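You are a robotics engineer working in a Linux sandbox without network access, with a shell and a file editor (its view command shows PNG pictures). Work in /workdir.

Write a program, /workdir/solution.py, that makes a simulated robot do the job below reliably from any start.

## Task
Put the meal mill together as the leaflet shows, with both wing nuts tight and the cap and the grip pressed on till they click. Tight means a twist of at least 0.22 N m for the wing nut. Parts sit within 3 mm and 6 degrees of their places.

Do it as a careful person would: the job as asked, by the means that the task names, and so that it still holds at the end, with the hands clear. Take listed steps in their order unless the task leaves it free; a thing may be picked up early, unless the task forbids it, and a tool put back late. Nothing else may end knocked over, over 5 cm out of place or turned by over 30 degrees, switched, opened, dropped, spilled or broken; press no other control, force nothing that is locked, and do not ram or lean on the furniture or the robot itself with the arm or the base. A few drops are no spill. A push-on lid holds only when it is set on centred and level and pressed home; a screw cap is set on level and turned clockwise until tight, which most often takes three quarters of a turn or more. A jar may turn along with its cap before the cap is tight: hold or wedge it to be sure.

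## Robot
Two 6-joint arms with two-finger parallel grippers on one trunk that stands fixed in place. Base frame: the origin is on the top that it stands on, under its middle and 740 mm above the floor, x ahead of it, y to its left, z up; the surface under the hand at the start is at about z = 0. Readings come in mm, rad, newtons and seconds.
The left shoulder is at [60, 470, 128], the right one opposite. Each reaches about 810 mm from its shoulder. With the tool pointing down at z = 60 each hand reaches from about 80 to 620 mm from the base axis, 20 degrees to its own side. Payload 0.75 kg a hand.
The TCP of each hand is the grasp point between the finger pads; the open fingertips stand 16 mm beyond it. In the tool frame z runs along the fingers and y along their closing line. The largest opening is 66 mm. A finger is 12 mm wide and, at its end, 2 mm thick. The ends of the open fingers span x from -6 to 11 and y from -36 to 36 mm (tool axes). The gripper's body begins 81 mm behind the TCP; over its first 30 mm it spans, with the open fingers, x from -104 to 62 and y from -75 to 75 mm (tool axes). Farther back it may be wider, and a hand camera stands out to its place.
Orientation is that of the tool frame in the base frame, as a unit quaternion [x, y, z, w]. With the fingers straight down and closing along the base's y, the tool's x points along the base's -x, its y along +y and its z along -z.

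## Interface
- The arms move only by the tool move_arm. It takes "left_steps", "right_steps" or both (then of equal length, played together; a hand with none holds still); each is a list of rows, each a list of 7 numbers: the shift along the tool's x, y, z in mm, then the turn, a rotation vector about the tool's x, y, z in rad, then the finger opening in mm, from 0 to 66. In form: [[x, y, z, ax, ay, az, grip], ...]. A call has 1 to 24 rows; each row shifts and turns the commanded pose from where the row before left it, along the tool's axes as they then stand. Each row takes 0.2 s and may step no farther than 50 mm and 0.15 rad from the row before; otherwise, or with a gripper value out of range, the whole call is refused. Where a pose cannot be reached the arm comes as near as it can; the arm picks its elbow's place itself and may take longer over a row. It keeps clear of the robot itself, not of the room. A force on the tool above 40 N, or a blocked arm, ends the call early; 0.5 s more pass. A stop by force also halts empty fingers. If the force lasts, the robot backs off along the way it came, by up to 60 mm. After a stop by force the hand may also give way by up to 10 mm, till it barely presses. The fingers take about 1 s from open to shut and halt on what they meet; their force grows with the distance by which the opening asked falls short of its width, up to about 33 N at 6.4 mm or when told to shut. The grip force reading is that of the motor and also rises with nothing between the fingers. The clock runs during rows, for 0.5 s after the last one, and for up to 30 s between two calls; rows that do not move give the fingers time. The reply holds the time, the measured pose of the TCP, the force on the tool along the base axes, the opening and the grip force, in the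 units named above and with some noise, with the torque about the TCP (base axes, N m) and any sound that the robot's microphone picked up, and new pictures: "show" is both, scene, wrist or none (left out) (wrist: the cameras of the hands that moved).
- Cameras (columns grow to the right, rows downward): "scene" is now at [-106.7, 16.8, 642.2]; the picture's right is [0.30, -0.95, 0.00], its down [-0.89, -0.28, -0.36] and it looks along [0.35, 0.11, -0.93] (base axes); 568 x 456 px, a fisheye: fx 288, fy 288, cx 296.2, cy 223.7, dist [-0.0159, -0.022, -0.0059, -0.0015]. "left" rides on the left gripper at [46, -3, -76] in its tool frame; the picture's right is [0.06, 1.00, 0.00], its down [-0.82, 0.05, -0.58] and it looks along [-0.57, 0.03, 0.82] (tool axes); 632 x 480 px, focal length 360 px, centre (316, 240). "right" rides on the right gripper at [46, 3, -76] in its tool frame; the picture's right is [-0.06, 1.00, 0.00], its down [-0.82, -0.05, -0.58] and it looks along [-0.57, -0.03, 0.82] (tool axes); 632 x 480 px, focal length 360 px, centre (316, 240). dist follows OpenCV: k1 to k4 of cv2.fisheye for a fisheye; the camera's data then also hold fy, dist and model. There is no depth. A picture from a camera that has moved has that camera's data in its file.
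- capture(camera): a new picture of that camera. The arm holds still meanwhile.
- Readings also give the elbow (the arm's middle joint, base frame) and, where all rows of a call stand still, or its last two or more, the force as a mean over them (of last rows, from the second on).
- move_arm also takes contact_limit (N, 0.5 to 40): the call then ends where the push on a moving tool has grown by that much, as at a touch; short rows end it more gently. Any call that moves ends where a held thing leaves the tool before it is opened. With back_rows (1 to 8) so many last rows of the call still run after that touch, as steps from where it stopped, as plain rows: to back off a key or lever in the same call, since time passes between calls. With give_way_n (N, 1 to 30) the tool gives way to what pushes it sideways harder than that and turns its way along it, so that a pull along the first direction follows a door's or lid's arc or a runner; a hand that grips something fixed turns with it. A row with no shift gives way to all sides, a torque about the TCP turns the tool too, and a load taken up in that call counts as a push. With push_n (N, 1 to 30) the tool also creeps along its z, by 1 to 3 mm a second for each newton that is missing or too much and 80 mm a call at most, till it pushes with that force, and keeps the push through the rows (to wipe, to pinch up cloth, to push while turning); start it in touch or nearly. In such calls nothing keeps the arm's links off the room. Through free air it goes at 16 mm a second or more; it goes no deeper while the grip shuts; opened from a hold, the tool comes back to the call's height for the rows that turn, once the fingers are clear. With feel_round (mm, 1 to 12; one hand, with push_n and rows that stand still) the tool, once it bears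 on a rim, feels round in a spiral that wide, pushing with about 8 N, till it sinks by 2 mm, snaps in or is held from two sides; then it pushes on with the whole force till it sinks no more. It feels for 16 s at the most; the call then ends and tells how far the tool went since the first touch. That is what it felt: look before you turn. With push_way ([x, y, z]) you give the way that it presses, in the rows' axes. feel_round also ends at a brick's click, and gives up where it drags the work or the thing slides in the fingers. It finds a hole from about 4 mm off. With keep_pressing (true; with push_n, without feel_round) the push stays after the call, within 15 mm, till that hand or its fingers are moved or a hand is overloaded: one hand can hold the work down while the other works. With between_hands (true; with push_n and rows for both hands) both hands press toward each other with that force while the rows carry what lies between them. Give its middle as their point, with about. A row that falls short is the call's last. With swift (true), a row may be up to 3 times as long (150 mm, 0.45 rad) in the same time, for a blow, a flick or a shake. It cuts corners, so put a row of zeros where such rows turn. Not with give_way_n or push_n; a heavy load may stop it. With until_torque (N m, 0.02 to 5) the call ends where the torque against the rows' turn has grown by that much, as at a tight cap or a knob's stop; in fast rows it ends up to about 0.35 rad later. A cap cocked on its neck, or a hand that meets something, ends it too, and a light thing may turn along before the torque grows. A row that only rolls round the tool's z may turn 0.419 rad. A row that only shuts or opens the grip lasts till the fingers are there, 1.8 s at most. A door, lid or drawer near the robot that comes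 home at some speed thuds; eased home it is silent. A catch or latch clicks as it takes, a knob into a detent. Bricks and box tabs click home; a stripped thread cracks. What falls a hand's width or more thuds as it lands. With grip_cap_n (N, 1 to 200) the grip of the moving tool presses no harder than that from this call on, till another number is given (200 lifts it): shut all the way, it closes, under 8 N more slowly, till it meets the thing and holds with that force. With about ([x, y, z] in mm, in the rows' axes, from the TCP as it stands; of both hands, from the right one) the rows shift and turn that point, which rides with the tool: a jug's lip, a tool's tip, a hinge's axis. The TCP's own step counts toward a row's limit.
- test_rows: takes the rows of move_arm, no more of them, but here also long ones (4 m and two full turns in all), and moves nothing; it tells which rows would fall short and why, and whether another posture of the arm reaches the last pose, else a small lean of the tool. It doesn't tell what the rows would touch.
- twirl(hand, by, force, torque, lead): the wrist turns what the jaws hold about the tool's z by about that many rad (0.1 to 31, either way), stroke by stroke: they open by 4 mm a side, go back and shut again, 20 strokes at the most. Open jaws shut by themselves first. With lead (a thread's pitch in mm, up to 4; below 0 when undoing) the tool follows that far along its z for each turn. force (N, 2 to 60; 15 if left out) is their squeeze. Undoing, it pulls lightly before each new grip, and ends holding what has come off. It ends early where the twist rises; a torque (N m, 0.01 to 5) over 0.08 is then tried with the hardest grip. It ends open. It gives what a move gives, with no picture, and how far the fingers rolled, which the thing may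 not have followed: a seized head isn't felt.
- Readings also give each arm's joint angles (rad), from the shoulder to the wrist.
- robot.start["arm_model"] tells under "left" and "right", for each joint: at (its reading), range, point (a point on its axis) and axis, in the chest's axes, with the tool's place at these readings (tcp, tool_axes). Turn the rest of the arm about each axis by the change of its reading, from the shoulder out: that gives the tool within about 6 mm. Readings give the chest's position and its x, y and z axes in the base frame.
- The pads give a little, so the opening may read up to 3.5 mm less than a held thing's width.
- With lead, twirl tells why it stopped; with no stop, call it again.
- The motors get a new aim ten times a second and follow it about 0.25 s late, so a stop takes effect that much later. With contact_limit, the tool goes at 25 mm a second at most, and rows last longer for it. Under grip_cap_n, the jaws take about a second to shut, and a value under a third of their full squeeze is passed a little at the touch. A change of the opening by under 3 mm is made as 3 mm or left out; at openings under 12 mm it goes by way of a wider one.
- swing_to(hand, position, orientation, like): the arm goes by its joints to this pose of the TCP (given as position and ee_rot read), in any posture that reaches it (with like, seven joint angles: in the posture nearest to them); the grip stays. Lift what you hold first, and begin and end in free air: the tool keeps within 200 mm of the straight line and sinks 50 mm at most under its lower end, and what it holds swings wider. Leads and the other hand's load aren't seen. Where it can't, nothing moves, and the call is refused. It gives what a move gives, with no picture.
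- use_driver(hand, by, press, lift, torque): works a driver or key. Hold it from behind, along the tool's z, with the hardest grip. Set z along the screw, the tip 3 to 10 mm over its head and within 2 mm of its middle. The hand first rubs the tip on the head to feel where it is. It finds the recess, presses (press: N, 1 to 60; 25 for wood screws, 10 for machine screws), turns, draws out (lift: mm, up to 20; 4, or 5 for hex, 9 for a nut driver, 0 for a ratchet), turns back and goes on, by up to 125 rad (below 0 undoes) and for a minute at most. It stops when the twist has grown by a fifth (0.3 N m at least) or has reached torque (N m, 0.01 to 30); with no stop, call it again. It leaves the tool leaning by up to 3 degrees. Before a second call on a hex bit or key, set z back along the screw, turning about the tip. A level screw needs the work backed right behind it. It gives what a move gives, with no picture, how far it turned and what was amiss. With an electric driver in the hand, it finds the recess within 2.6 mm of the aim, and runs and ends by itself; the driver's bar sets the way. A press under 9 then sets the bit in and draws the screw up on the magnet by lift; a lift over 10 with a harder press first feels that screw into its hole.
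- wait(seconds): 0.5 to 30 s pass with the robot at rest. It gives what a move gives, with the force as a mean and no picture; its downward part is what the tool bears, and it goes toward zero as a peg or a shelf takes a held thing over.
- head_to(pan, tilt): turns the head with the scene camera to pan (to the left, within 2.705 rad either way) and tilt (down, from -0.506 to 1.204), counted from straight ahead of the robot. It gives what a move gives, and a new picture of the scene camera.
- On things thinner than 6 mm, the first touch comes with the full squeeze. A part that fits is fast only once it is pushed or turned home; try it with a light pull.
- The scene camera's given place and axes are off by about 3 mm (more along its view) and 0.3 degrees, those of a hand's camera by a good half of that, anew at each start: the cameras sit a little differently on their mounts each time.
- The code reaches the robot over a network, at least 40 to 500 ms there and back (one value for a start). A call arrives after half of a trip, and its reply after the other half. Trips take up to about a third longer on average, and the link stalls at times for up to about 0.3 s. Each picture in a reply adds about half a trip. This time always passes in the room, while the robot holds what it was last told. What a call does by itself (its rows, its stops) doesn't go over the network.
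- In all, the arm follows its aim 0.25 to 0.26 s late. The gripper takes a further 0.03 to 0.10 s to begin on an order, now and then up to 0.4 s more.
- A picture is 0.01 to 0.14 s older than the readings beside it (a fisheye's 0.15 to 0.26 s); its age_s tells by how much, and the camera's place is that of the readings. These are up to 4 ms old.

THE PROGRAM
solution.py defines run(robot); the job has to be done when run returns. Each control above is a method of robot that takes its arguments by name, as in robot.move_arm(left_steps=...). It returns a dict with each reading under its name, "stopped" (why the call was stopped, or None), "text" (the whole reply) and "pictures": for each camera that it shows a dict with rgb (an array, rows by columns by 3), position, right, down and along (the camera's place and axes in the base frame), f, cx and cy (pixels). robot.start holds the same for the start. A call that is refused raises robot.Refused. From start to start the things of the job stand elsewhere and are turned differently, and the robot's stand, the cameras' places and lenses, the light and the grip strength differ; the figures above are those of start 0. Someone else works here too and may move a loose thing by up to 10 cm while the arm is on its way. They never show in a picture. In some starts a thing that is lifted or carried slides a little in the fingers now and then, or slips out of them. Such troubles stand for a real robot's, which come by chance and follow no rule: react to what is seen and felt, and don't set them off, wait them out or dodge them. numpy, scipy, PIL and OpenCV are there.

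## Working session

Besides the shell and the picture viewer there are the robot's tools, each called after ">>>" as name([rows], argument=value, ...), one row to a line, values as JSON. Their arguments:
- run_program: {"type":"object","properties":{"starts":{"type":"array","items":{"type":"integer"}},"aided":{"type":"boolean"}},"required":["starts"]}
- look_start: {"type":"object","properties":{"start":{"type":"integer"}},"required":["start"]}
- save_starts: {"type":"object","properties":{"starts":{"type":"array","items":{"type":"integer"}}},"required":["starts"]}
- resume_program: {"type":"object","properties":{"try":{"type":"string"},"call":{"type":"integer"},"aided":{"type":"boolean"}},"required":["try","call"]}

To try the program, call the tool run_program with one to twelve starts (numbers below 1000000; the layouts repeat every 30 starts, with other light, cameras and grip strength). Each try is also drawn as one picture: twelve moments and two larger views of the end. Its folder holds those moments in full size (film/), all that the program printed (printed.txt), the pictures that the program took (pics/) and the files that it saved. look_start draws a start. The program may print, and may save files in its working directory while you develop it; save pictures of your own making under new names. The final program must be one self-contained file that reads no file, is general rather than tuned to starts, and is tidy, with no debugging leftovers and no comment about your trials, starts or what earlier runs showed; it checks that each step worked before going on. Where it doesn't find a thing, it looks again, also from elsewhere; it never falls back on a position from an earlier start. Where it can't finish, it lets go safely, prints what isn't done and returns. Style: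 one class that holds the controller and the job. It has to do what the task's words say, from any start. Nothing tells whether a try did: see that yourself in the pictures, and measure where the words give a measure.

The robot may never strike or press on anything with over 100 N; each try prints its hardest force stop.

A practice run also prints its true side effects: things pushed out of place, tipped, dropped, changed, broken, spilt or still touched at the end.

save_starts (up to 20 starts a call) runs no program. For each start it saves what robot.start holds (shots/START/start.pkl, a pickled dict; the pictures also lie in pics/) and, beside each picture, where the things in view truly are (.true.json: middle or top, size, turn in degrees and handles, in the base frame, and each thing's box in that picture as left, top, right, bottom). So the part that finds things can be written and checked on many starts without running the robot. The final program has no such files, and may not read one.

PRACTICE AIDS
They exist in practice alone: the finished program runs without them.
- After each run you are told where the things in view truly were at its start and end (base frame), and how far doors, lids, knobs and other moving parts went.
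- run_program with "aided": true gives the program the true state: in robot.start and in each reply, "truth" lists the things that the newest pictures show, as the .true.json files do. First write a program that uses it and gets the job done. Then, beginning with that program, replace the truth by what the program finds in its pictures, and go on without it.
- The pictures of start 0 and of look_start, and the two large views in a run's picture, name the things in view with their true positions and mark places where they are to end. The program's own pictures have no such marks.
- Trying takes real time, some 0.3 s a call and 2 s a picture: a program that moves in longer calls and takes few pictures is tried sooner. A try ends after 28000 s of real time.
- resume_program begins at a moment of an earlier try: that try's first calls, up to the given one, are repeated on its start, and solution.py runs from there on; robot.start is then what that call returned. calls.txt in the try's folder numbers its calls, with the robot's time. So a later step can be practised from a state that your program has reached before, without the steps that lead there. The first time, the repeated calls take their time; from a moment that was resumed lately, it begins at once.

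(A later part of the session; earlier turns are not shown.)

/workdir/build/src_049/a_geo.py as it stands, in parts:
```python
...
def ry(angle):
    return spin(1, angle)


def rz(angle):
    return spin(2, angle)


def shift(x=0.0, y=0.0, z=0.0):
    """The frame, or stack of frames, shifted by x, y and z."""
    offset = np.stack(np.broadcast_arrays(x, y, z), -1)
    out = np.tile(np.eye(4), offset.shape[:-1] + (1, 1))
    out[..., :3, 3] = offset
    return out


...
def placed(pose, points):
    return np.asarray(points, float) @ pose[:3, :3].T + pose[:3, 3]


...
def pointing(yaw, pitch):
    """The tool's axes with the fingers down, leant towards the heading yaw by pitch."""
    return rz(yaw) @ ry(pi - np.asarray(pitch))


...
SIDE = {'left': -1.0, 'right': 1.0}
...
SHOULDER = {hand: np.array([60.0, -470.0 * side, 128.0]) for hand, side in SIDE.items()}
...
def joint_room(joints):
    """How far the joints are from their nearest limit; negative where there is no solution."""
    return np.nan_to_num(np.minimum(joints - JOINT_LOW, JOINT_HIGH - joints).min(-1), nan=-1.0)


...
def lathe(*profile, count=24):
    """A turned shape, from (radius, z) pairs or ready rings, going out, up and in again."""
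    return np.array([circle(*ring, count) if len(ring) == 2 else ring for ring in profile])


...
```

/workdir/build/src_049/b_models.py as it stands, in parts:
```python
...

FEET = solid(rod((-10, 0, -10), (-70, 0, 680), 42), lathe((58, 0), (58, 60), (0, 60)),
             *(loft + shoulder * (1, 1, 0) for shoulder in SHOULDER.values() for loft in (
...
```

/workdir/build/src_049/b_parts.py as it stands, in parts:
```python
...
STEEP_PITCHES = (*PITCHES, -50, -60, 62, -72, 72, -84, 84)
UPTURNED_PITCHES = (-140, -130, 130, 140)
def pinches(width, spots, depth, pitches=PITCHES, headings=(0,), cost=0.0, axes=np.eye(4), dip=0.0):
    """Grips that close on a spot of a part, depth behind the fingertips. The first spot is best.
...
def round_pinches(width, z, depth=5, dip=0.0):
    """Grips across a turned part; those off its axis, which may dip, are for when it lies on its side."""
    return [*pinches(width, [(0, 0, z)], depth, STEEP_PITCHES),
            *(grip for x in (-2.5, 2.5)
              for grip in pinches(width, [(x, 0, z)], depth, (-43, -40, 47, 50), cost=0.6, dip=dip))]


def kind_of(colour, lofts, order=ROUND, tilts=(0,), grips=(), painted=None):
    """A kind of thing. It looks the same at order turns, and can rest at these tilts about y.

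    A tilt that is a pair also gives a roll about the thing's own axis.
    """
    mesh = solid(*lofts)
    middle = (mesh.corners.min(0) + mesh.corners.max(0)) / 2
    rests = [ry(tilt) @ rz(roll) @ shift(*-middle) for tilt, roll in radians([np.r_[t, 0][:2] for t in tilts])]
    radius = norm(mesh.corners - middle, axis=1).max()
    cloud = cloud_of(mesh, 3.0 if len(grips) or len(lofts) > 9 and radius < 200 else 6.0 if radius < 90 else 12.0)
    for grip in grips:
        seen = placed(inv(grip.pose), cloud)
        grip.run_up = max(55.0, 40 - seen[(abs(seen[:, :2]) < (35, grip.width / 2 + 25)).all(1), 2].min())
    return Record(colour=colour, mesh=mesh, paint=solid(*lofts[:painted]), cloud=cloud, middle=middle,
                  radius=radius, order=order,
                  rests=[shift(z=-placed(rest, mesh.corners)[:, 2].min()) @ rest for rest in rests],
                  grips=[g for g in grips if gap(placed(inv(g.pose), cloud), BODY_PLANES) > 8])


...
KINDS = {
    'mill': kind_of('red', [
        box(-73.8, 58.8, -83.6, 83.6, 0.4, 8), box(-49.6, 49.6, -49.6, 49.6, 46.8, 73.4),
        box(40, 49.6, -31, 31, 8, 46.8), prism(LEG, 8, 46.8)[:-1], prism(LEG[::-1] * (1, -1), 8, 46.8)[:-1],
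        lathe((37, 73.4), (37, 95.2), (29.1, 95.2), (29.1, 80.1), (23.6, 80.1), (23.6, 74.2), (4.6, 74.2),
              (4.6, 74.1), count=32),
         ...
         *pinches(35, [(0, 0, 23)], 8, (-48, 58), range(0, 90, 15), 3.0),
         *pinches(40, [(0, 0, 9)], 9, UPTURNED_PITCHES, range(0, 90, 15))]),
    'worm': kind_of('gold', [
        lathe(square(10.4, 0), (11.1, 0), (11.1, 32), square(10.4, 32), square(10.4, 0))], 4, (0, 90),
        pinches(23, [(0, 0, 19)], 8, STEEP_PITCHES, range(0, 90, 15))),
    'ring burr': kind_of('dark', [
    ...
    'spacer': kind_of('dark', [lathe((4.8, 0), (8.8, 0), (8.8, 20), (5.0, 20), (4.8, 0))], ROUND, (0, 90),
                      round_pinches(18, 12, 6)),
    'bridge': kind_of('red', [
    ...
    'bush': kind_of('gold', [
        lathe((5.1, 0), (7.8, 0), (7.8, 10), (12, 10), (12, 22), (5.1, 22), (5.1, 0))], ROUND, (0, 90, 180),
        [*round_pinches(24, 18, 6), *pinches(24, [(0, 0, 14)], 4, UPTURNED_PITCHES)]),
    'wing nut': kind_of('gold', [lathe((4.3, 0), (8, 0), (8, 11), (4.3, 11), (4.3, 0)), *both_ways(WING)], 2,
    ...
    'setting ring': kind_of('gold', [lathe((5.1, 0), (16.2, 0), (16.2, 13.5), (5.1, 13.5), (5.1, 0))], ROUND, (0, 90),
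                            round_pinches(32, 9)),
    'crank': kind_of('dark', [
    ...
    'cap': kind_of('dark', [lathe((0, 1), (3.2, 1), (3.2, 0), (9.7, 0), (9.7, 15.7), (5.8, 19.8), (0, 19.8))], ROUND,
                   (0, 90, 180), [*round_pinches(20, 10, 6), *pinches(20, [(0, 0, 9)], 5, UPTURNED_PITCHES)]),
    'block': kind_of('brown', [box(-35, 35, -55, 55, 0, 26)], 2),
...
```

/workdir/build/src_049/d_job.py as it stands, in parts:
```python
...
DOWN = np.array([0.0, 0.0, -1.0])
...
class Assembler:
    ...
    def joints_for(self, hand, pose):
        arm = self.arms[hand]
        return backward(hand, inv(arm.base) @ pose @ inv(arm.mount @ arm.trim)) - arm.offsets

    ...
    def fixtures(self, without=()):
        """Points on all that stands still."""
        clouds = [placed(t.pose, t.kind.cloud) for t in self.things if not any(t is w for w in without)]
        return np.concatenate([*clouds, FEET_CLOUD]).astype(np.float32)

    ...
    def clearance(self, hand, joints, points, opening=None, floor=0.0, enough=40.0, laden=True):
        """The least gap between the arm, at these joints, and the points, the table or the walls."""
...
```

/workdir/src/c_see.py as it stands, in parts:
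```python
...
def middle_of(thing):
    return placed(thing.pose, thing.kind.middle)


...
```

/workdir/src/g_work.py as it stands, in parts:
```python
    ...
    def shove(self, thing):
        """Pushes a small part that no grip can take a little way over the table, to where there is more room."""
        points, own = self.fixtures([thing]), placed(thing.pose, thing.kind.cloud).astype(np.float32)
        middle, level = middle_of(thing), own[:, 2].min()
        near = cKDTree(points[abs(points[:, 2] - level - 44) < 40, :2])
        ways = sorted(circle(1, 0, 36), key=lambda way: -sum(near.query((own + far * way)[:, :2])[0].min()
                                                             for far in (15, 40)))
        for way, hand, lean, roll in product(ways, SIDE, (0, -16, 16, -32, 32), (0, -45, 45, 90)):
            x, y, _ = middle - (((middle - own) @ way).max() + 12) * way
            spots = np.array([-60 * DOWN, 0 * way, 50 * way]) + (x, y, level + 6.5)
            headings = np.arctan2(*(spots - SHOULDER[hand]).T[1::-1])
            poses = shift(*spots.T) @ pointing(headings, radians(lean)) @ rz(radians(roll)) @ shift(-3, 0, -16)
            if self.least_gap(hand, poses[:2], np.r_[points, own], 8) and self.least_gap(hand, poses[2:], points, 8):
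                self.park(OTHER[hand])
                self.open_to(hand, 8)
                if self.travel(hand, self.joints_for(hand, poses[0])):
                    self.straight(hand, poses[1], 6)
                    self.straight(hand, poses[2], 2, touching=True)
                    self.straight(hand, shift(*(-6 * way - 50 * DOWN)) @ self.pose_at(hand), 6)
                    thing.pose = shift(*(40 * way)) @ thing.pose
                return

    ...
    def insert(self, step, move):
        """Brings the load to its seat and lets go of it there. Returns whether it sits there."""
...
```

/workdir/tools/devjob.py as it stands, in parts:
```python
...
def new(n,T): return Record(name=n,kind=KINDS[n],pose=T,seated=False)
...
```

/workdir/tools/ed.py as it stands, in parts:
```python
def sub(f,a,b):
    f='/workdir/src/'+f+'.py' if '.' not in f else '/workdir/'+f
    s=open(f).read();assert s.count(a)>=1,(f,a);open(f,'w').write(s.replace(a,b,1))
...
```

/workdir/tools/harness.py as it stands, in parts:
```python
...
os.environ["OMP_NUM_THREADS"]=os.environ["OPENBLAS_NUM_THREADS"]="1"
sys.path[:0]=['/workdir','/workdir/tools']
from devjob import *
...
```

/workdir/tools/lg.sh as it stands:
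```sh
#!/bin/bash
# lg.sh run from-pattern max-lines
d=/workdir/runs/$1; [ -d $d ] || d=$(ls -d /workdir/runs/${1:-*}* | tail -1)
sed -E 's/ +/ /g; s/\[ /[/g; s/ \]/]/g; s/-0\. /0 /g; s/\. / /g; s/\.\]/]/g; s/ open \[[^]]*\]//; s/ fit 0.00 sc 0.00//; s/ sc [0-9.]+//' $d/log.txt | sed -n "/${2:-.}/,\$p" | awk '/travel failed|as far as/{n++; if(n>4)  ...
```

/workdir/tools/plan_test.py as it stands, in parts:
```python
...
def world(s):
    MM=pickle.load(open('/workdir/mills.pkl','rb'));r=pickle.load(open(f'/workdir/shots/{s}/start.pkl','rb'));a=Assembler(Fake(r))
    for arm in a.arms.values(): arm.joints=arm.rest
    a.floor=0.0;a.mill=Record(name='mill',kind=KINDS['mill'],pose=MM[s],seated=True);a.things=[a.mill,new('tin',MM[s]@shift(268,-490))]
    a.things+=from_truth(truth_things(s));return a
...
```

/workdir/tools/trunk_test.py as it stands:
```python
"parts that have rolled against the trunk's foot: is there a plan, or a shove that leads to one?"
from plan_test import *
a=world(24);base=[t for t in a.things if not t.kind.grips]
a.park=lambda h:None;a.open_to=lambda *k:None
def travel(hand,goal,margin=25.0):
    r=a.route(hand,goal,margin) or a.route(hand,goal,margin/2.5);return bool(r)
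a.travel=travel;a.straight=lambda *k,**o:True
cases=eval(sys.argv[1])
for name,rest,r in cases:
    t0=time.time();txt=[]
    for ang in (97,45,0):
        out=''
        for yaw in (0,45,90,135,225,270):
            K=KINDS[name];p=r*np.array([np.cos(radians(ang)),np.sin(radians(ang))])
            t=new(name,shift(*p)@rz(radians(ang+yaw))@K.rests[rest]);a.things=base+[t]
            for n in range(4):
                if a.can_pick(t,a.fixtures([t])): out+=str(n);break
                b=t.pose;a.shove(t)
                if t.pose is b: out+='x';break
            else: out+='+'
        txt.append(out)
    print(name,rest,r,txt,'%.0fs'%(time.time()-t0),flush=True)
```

View /workdir/view/a.png

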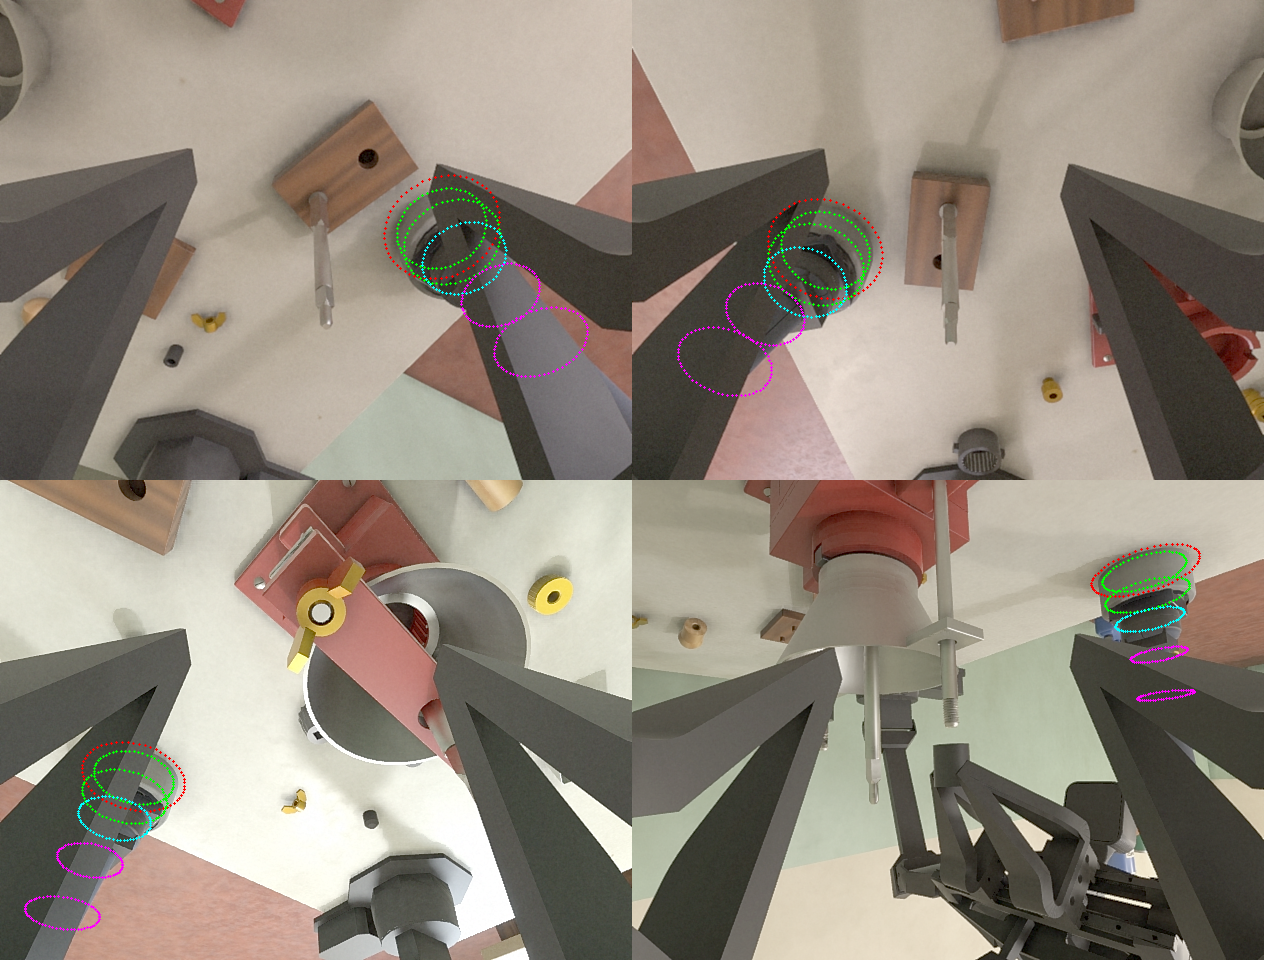

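```bash
cd /workdir; python - <<'E'
import sys;sys.path.insert(0,'/workdir/tools')
from ed import *
sub('b_models',"lathe((58, 0), (58, 60), (0, 60))","lathe((52, 0), (52, 55), (0, 55))")
sub('b_parts','''def kind_of(''','''def end_pinches(length, depth, pitches=(0,)):
    """Grips on the two ends of a turned part, for when it lies with its side against something."""
    return pinches(length, [(0, 0, length / 2)], depth, pitches, (90, 270), 4.0, ry(-pi / 2))


def kind_of(''')
sub('b_parts',"""         *pinches(40, [(0, 0, 9)], 9, UPTURNED_PITCHES, range(0, 90, 15))]),""","""         *pinches(40, [(0, 0, 9)], 9, UPTURNED_PITCHES, range(0, 90, 15)), *end_pinches(34, 6, range(-45, 45, 15))]),""")
sub('b_parts',"""        pinches(23, [(0, 0, 19)], 8, STEEP_PITCHES, range(0, 90, 15))),""","""        [*pinches(23, [(0, 0, 19)], 8, STEEP_PITCHES, range(0, 90, 15)), *end_pinches(32, 3, range(-45, 45, 15))]),""")
sub('b_parts',"""                      round_pinches(18, 12, 6)),""","""                      [*round_pinches(18, 12, 6), *end_pinches(20, 1.5)]),""")
sub('b_parts',"""*pinches(24, [(0, 0, 14)], 4, UPTURNED_PITCHES)]),""","""*pinches(24, [(0, 0, 14)], 4, UPTURNED_PITCHES), *end_pinches(22, 3)]),""")
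sub('b_parts',"""                            round_pinches(32, 9)),""","""                            [*round_pinches(32, 9), *end_pinches(13.5, 3)]),""")
sub('b_parts',"""                   (0, 90, 180), [*round_pinches(20, 10, 6), *pinches(20, [(0, 0, 9)], 5, UPTURNED_PITCHES)]),""","""                   (0, 90, 180),
                   [*round_pinches(20, 10, 6), *pinches(20, [(0, 0, 9)], 5, UPTURNED_PITCHES), *end_pinches(20, 2)]),""")
sub('g_work',"""(0, -16, 16, -32, 32), (0, -45, 45, 90)):""","""(0, -16, 16, -32, 32, 44, 56), (0, -45, 45, 90)):""")
E
(timeout 200 python tools/trunk_test.py "[('cone burr',1,64),('cone burr',1,76),('worm',1,63),('cap',1,61)]" > /tmp/t1.txt 2>&1 &  timeout 200 python tools/trunk_test.py "[('spacer',1,60),('spacer',1,68),('bush',1,62),('grip',1,68)]" > /tmp/t2.txt 2>&1; wait); cat /tmp/t1.txt /tmp/t2.txt; sed -n 1,48p src/b_models.py
```

```text
cone burr 1 64 ['0x0xxx', '0x0xx0', '0x0xx0'] 19s
cone burr 1 76 ['00000x', '000000', '000000'] 2s
worm 1 63 ['0xxxxx', '0x0xx0', '0x0xx0'] 18s
cap 1 61 ['0xxxxx', '0x0xx0', '0x0xx0'] 17s
spacer 1 60 ['0xxxxx', '0x0xx0', '0x0xx0'] 18s
spacer 1 68 ['000000', '000x00', '000000'] 2s
bush 1 62 ['00xxxx', '0x0xx0', '000xx0'] 14s
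grip 1 68 ['00xxxx', '0xxxxx', '00xxxx'] 23s


# -------------------------------------------------------------------------- the hand

FINGER = ((-30, -15.2, 18.1, 2.8, 19.6), (16, -1.3, 8.5, -0.4, 1.3))      # z, x from, to, y from, to
PINCH = shift(3, 0, 9)
FINGER_ROOT = ((-75, -24, 24, 4, 24), (-44, -27, 27, 3, 24), (-30, -18, 19, 2.8, 20))
HAND_BOXES = ((-22, 22, -76, 76, -108, -75), (20, 66, -13, 13, -92, -66), (-105, -25, -28, 28, -138, -91),
              (-33, 33, -32, 32, -235, -81))


def finger_loft(sections, opening, side=1, grow=0.0):
    return capped(*(rectangle(x0 - grow, x1 + grow,
                              *sorted(side * (opening / 2 + y) for y in (y0 - grow, y1 + grow)),
                              z + grow * (z > 0)) for z, x0, x1, y0, y1 in sections))


def fingers(opening, grow=0.0, sections=FINGER_ROOT[:2] + FINGER):
    return [finger_loft(sections, opening, side, grow) for side in (-1, 1)]


def planes_of(lofts):
    """The bounding planes of each loft's convex hull, as one padded array."""
    planes = [np.unique(ConvexHull(loft.reshape(-1, 3)).equations.round(6), axis=0) for loft in lofts]
    return np.array([np.resize(p, (max(map(len, planes)), 4)) for p in planes], np.float32)


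HAND_BODY = [box(*size) for size in HAND_BOXES]
BODY_PLANES = planes_of(HAND_BODY)
FINGER_PLANES = planes_of([finger_loft(FINGER, 0), finger_loft(FINGER_ROOT, 0)])
HAND_CLOUD = cloud_of(solid(*HAND_BODY, *fingers(FULL_OPENING)), 10)
HAND_SKIN = cloud_of(solid(*HAND_BODY, *fingers(1.0)), 18)
HAND_CORNERS = np.unique(np.concatenate([loft[1:-1].reshape(-1, 3) for loft in (*HAND_BODY, *fingers(1.0))]), axis=0)


def spread(points, opening):
    """Points on the shut hand, as they lie when it is opened."""
    return points + np.outer(points[:, 2] > -60, (0, opening / 2, 0)) * np.sign(points)


def within(points, low, high):
    """The points that lie inside a box."""
    (x, y, z), low, high = points.T, np.float32(low), np.float32(high)
    return points.take(np.flatnonzero((x > low[0]) & (x < high[0]) & (y > low[1]) & (y < high[1])
                                      & (z > low[2]) & (z < high[2])), axis=0)


def gap(points, planes):
```

```bash
cd /workdir; cat > /tmp/dbg.py <<'E'
import sys;sys.path[:0]=['/workdir/tools']
from plan_test import *
a=world(24);base=[t for t in a.things if not t.kind.grips]
for ang in (97,0):
  K=KINDS['spacer'];p=60*np.array([np.cos(radians(ang)),np.sin(radians(ang))])
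  thing=new('spacer',shift(*p)@rz(radians(ang+45))@K.rests[1]);a.things=base+[thing]
  points, own = a.fixtures([thing]), placed(thing.pose, thing.kind.cloud).astype(np.float32)
  middle, level = middle_of(thing), own[:, 2].min()
  for wa in (ang-90,ang-75,ang+90):
    way=np.array([np.cos(radians(wa)),np.sin(radians(wa)),0]);hand='left'
    x, y, _ = middle - (((middle - own) @ way).max() + 12) * way
    spots = np.array([-60 * DOWN, 0 * way, 50 * way]) + (x, y, level + 6.5)
    for turn in ((0,) if ang else (-90,-60)):
      for lean in (32,44,56):
        headings = np.arctan2(*(spots - SHOULDER[hand]).T[1::-1])+radians(turn)
        poses = shift(*spots.T) @ pointing(headings, radians(lean)) @ shift(-3, 0, -16)
        Q=a.joints_for(hand,poses)
        print(ang,wa,turn,lean,joint_room(Q).round(2),[round(a.clearance(hand,q,np.r_[points,own] if i<2 else points,8,enough=12,laden=False),1) if joint_room(q)>-0.3 else None for i,q in enumerate(Q)])
E
python /tmp/dbg.py; grep -n "def circle" -A5 src/a_geo.py
```

```text
97 7 0 32 [ 0.09 -0.12 -0.14] [-14.6, -15.0, -5.7]
97 7 0 44 [-0.25 -0.19 -0.19] [4.5, 2.2, np.float64(2.7)]
97 7 0 56 [-0.19 -0.19 -0.19] [12, np.float64(0.1), np.float64(0.1)]
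97 22 0 32 [ 0.09 -0.11 -0.15] [-19.3, -18.6, -3.5]
97 22 0 44 [-0.24 -0.19 -0.19] [0.6, -2.4, np.float64(2.7)]
97 22 0 56 [-0.19 -0.19 -0.19] [7.1, -2.5, np.float64(0.1)]
97 187 0 32 [ 0.08 -0.14 -0.12] [-4.0, -5.6, -15.6]
97 187 0 44 [-0.26 -0.19 -0.19] [12, np.float64(2.7), np.float64(2.7)]
97 187 0 56 [-0.19 -0.19 -0.19] [12, np.float64(0.1), np.float64(0.1)]
0 -90 -90 32 [0.71 0.62 0.47] [12, np.float64(3.6), np.float64(3.6)]
0 -90 -90 44 [0.64 0.54 0.4 ] [12, np.float64(2.7), np.float64(2.7)]
0 -90 -90 56 [0.56 0.44 0.3 ] [12, np.float64(0.1), np.float64(0.1)]
0 -90 -60 32 [0.69 0.56 0.62] [8.9, np.float64(3.6), 1.9]
0 -90 -60 44 [0.72 0.63 0.61] [12, np.float64(2.7), np.float64(2.7)]
0 -90 -60 56 [0.79 0.62 0.55] [12, np.float64(0.1), np.float64(0.1)]
0 -75 -90 32 [0.71 0.61 0.47] [2.9, 1.0, np.float64(3.6)]
0 -75 -90 44 [0.64 0.53 0.4 ] [10.3, 1.7, np.float64(2.7)]
0 -75 -90 56 [0.55 0.44 0.3 ] [8.9, np.float64(0.1), np.float64(0.1)]
0 -75 -60 32 [0.69 0.56 0.62] [3.8, 1.3, np.float64(3.6)]
0 -75 -60 44 [0.72 0.63 0.61] [12, 2.6, np.float64(2.7)]
0 -75 -60 56 [0.79 0.62 0.55] [11.5, np.float64(0.1), np.float64(0.1)]
0 90 -90 32 [0.55 0.47 0.61] [12, np.float64(3.6), np.float64(3.6)]
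0 90 -90 44 [0.48 0.39 0.53] [12, np.float64(2.7), np.float64(2.7)]
0 90 -90 56 [0.4  0.3  0.44] [12, np.float64(0.1), np.float64(0.1)]
0 90 -60 32 [0.74 0.62 0.56] [3.9, 2.2, np.float64(3.6)]
0 90 -60 44 [0.72 0.61 0.63] [11.8, np.float64(2.7), np.float64(2.7)]
0 90 -60 56 [0.68 0.55 0.62] [11.3, np.float64(0.1), np.float64(0.1)]
161:def circle(radius, z, count=24):
162-    angle = np.arange(count) * 2 * pi / count
163-    radius *= 1 + (pi / count) ** 2 / 3
164-    return np.c_[radius * np.cos(angle), radius * np.sin(angle), np.full(count, float(z))]
165-
166-
```

```bash
cd /workdir; python - <<'E'
import sys;sys.path.insert(0,'/workdir/tools')
from ed import *
sub('g_work',"""        for way, hand, lean, roll in product(ways, SIDE, (0, -16, 16, -32, 32, 44, 56), (0, -45, 45, 90)):
""","""        stances = [*product([0], (0, -16, 16, -32, 32), (0, -45, 45, 90)), *product(range(-90, 91, 15), (32, 46), [0])]
        for way, hand, (turn, lean, roll) in product(ways, SIDE, stances):
""")
sub('g_work',"""            headings = np.arctan2(*(spots - SHOULDER[hand]).T[1::-1])
""","""            headings = np.arctan2(*(spots - SHOULDER[hand]).T[1::-1]) + radians(turn)
""")
E
(timeout 200 python tools/trunk_test.py "[('cone burr',1,64),('worm',1,63),('cap',1,61)]" > /tmp/t1.txt 2>&1 &  timeout 200 python tools/trunk_test.py "[('spacer',1,60),('bush',1,62),('grip',1,68)]" > /tmp/t2.txt 2>&1; wait); cat /tmp/t1.txt /tmp/t2.txt; grep -n "JOINT_LOW\b.*=\|JOINT_HIGH.*=" src/a_geo.py
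```

```text
cone burr 1 64 ['010111', '010110', '010110'] 13s
worm 1 63 ['011111', '010110', '010110'] 15s
cap 1 61 ['011111', '010110', '010110'] 15s
spacer 1 60 ['011111', '010210', '010110'] 14s
bush 1 62 ['001111', '010110', '000110'] 13s
grip 1 68 ['001223', '011221', '001221'] 22s
102:JOINT_LOW = np.array([-2.9, -1.7, 0.5, -2.95, 0.3, -2.95])
103:JOINT_HIGH = np.array([2.9, 1.16, 2.95, 2.95, 2.13, 2.95])
148:    return np.nan_to_num(np.minimum(joints - JOINT_LOW, JOINT_HIGH - joints).min(-1), nan=-1.0)
```

```bash
cd /workdir; python tools/build.py | grep -v lathe; echo '{"fresh":1,"last":3}' > cfg.json; cp tools/harness.py solution.py
```

```text
unused globals ['run']
no such attribute set() never used {'run', '__init__'}
lines 2618 long []
```

>>> resume_program(try="049_start204", call=92, aided=true)

```text
start 204: the program ran to its end; ended at 1684 s after 561 calls; force stops 1, the hardest at 50 N; side effects: none; picture: runs/052_start204/film.png
truly, at the start (base frame, mm): meal pan middle [327.0, -305.0, 17.0], turned -8.0 degrees; mill shaft middle [249.0, 188.0, 104.0], turned -100.0 degrees; cone burr middle [150.0, -55.0, 17.0], turned 57.0 degrees; ring burr middle [468.0, -443.0, 14.0], turned -173.0 degrees; feed worm middle [91.0, -150.0, 16.0], turned -32.0 degrees; hopper middle [399.0, 227.0, 33.0], turned -89.0 degrees; spacer middle [282.0, 227.0, 8.0], turned -165.0 degrees; spacer middle [152.0, 286.0, 10.0], turned 36.0 degrees; bridge middle [411.0, -252.0, 17.0], turned -93.0 degrees; bush middle [514.0, -6.0, 11.0], turned -111.0 degrees; setting ring middle [255.0, -176.0, 7.0], turned 65.0 degrees; crank middle [482.0, -76.0, 23.0], turned 12.0 degrees; wing nut middle [270.0, 402.0, 8.0], turned -60.0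 degrees; wing nut middle [145.0, 150.0, 8.0], turned 3.0 degrees; crank grip middle [448.0, 82.0, 15.0], turned -67.0 degrees; shaft cap middle [550.0, -266.0, 10.0], turned -171.0 degrees
truly, at the end (base frame, mm): meal pan middle [321.0, -30.0, 25.0], turned -90.0 degrees; mill shaft middle [341.0, -30.0, 150.0], turned -171.0 degrees; cone burr middle [340.0, -30.0, 97.0], turned 9.0 degrees; ring burr middle [468.0, -443.0, 14.0], turned -173.0 degrees; feed worm middle [91.0, -150.0, 16.0], turned -32.0 degrees; hopper middle [399.0, 227.0, 33.0], turned -89.0 degrees; spacer middle [152.0, 286.0, 10.0], turned 36.0 degrees; bridge middle [411.0, -252.0, 17.0], turned -93.0 degrees; bush middle [514.0, -6.0, 11.0], turned -111.0 degrees; setting ring middle [255.0, -176.0, 7.0], turned 65.0 degrees; crank middle [482.0, -76.0, 23.0], turned 12.0 degrees; wing nut middle [270.0, 402.0, 8.0], turned -60.0 degrees; wing nut middle [145.0, 150.0, 8.0], turned 3.0 degrees; crank grip middle [448.0, 82.0, 15.0], turned -67.0 degrees; shaft cap middle [550.0, -266.0, 10.0], turned -171.0 degrees; peg board middle [258.0, 304.0, 10.0], turned -99.0 degrees
the cone burr has slipped out of the left hand
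```

```bash
cd /workdir; cp build/solution_049.py solution.py; W=180 tools/lg.sh 052_start204 . 110 | grep -v "views \[\|settled\|hold moved"
```

```text
misfit 18 [0.39 0.45 0.38 0.18 0.19 0.26] views 28
FOUND bad ['cone burr off 200 tilt 104/0', 'spacer off 141 tilt 0/90 sc 0.81'] missing []
CHECKPOINT found call 72 real 221 (robot 152) clock 495
 misplaced []
CHECKPOINT 0 call 72 real 221 (robot 152) clock 495
STAGE 0 pan
 76 inspect pan d=[-0.2 0.4 0.1] r=[0.2 0.1 0.3] fit 0.72 [74, 76]
 plan pan right pitch -8 final True moves 1 drop 0 to [0 0 0] 0.3s
 81 pre-grasp d=[-0.2 -1.8 -1] r=[-0.1 0.3 0] fit 0.63 [81]
 83 grasp d=[-0.3 0.3 0.9] r=[-0.1 0 -0.3] 
 86 in hand d=[-0.1 -2 -3.8] r=[-4.7 1 -0] fit 0.58 [86]
 92 sighted d=[-7 -0.9 -1] r=[-0.4 1 0.4] fit 0.55 [92]
 98 gate 89/0 short 92.0 d=[-3 3.6 -0.7] r=[0.6 0.2 0.1] fit 0.63 
 102 gate 89/1 short 92.0 d=[-3 0.4 -2.5] r=[-0.1 0.6 0.2] fit 0.60 
 104 sighted d=[-6.2 -2.2 -5.1] r=[-0.2 1.4 -0.6] fit 0.58 [104]
 111 gate 89/0 short 92.6 d=[-3.6 0.6 -0.5] r=[0.1 0.3 0.2] fit 0.60 
 115 gate 89/1 short 92.4 d=[-3.4 -0.1 -1.7] r=[-0.2 0.6 0.1] fit 0.59 
 117 sighted d=[-6.8 -2.2 -3.6] r=[-0.6 0.9 -0.2] fit 0.58 [117]
 122 gate 89/0 short 92.6 d=[-3.5 1.5 -0.3] r=[0 0.4 0.4] fit 0.58 
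 126 gate 89/1 short 92.4 d=[-3.4 1.7 -1.7] r=[0.3 0.5 0.4] fit 0.61 
 128 sighted d=[-7.1 0.7 -3.4] r=[-0.1 0.4 0.4] fit 0.60 [128]
 134 gate 89/0 short 92.4 d=[-3.4 1.9 -1] r=[0 0.3 0.2] fit 0.59 
 138 gate 89/1 short 92.1 d=[-3.1 1.6 -2.6] r=[0.1 0.6 0.4] fit 0.58 
 TRUE meal pan [220 -32 58] y-90 t5 ; mill shaft [249 188 104] y-100 t0
 PUT AWAY
 147 set down d=[0.2 0.4 -1.2] r=[0.3 -0.1 0.1] fit 0.69 [145]
 153 inspect pan d=[-3.5 -0.7 -0.2] r=[0 0.1 -0.2] fit 0.70 [151, 153]
 plan pan right pitch -15 final True moves 1 drop 0 to [0 0 0] 0.3s
 157 pre-grasp d=[0.2 -0.6 -1.3] r=[-0.3 -0.3 -0.2] fit 0.65 [157]
 159 grasp d=[0 -0.9 -0.7] r=[-0.1 0.2 -0.1] 
 162 in hand d=[-1.3 -1.3 -0.5] r=[-1.6 1.4 0] fit 0.68 [162]
 167 sighted d=[-7.8 0.1 -1.3] r=[0.7 0.8 -0.3] fit 0.63 [167]
 183 gate 89/0 short -0.3 d=[89.3 -0.7 -1.3] r=[-0.3 0 0.4] fit 0.61 
 186 let go d=[0.5 0.3 -0] r=[0 0 0] fit 1.00 [186]
 TRUE meal pan [321 -30 25] y-90 t0 ; mill shaft [249 188 104] y-100 t0
CHECKPOINT 1 call 186 real 483 (robot 371) clock 789
STAGE 1 shaft
 193 inspect shaft d=[-1.2 0.9 -0.1] r=[0.3 -0.2 83.6] fit 0.64 [190, 193]
 plan shaft left pitch 24 final True moves 1 drop 0 to [0 0 0] 0.1s
 197 pre-grasp d=[1.2 0.1 1.8] r=[-0.1 0 2.4] fit 0.53 [197]
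 199 grasp d=[-0.3 0.1 -1.3] r=[0.1 -0.2 -0.1] 
 202 in hand d=[-5.5 -2.6 -1.2] r=[-1.1 3.2 3.2] fit 0.59 [202]
 211 sighted d=[3.3 -5.4 9] r=[-1.7 -1.1 1.2] fit 0.66 [206, 208, 211]
 221 gate 22/0 short 0.1 d=[-1.8 -1 -21.9] r=[0 0.2 -0.5] fit 0.74 
 226 let go d=[0 0 0.6] r=[0 0.1 -0.6] fit 0.74 [224, 226]
 TRUE mill shaft [340 -30 150] y180 t0
CHECKPOINT 2 call 226 real 557 (robot 435) clock 887
STAGE 2 cone burr
 232 inspect cone burr d=[-0.2 -6.9 -0.1] r=[0 0 3.3] fit 0.61 [230, 232]
 plan cone burr NONE 2.8s
 [237 move_arm] None left hand out of reach, approached as far as the arm can: row 6 (row 6: the arm would meet the robot's body; short by 6.0 mm and 0.0 rad)
 SHOVE cone burr [-5 65 17] [-43 78 17]
 246 inspect cone burr d=[35.9 -11.4 0.1] r=[0 0 -1.8] fit 0.52 [243, 246]
 plan cone burr left pitch 15 final False moves 3 drop 0 to [120 232 21] 4.3s
 251 pre-grasp d=[-0.1 -1 -0.4] r=[0 0 -0.5] fit 0.39 [251]
 254 grasp d=[0.7 1.4 1.7] r=[-0.1 -0.1 -0.3] 
 [256 move_arm] None left hand out of reach, approached as far as the arm can: row 1 (row 1: the arm would meet the robot's body; short by 13.0 mm and 0.017 rad)
 257 in hand d=[-0.1 -1.7 0.4] r=[-0.2 0.8 0.7] fit 0.47 [257]
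 [258 move_arm] stopped in row 2 (left hand): the force on the tool passed its limit at 50 N (the readings are from after the stop); the commanded pose is now the measured one 
 [259 move_arm] None left hand out of reach, approached as far as the arm can: row 1 (row 1: the arm would meet the robot's body; short by 6.0 mm and 0.0 rad)
 259 set down d=[-3.7 -8 -7.5] r=[-2.2 1.1 -0.4] fit 0.47 
 268 inspect cone burr d=[-3.3 0 0.3] r=[0 0 -1.5] fit 0.65 [265, 268]
 plan cone burr left pitch 15 final False moves 3 drop 0 to [120 232 21] 4.8s
 274 pre-grasp d=[1.4 0.8 -0.4] r=[0 0 -0.8] fit 0.50 [274]
 [276 move_arm] None left hand out of reach, approached as far as the arm can: row 2 (row 2: the arm would meet the robot's body; short by 3.0 mm and 0.0 rad)
 278 grasp d=[0.9 3 2.2] r=[0.2 -0.3 -0.3] 
 281 in hand d=[-0.2 -0.6 -0.1] r=[0.1 0.2 -0.4] fit 0.43 [281]
 PUT AWAY
 290 set down d=[-2.3 -0.6 -0.4] r=[0.1 0 -0.1] fit 0.68 [288]
 297 inspect cone burr d=[0.3 -2.5 -0.2] r=[0 0 -1.9] fit 0.62 [294, 297]
 plan cone burr left pitch 58 final False moves 2 drop 0 to [384 390 0] 4.0s
 301 pre-grasp d=[0.3 -0.6 -0.4] r=[0 0 0.2] fit 0.52 [301]
 303 grasp d=[-0.4 0.4 1.4] r=[-0.5 0 0.4] 
 306 in hand d=[0.2 1.1 -2.2] r=[-1.2 0.3 -0.1] fit 0.63 [306]
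 [308 move_arm] stopped in row 16 (left hand): the held thing left the tool; the commanded pose is now the measured one 
 RECOVER cone burr
 SEARCH cone burr False
 got [('cone burr', array([423., 390., 17]), 0.67)] missing []
 322 inspect cone burr d=[-0.3 -0.3 -0.6] r=[0 0.1 85.6] fit 0.73 [320, 322]
 recovered True
 326 inspect cone burr d=[-0.1 0.1 -0] r=[0.1 0 1.3] fit 0.70 [324, 326]
 plan cone burr left pitch 54 final True moves 1 drop 13 to [0 0 0] 2.0s
 331 pre-grasp d=[0.4 -0.3 -0.7] r=[0 0 0.3] fit 0.68 [331]
 333 grasp d=[0.3 -0.1 -0.2] r=[0.2 0.1 0.2] 
 336 in hand d=[0 -1 -0.6] r=[-0.1 0.7 -0.2] fit 0.60 [336]
the cone burr has slipped out of the left hand
```

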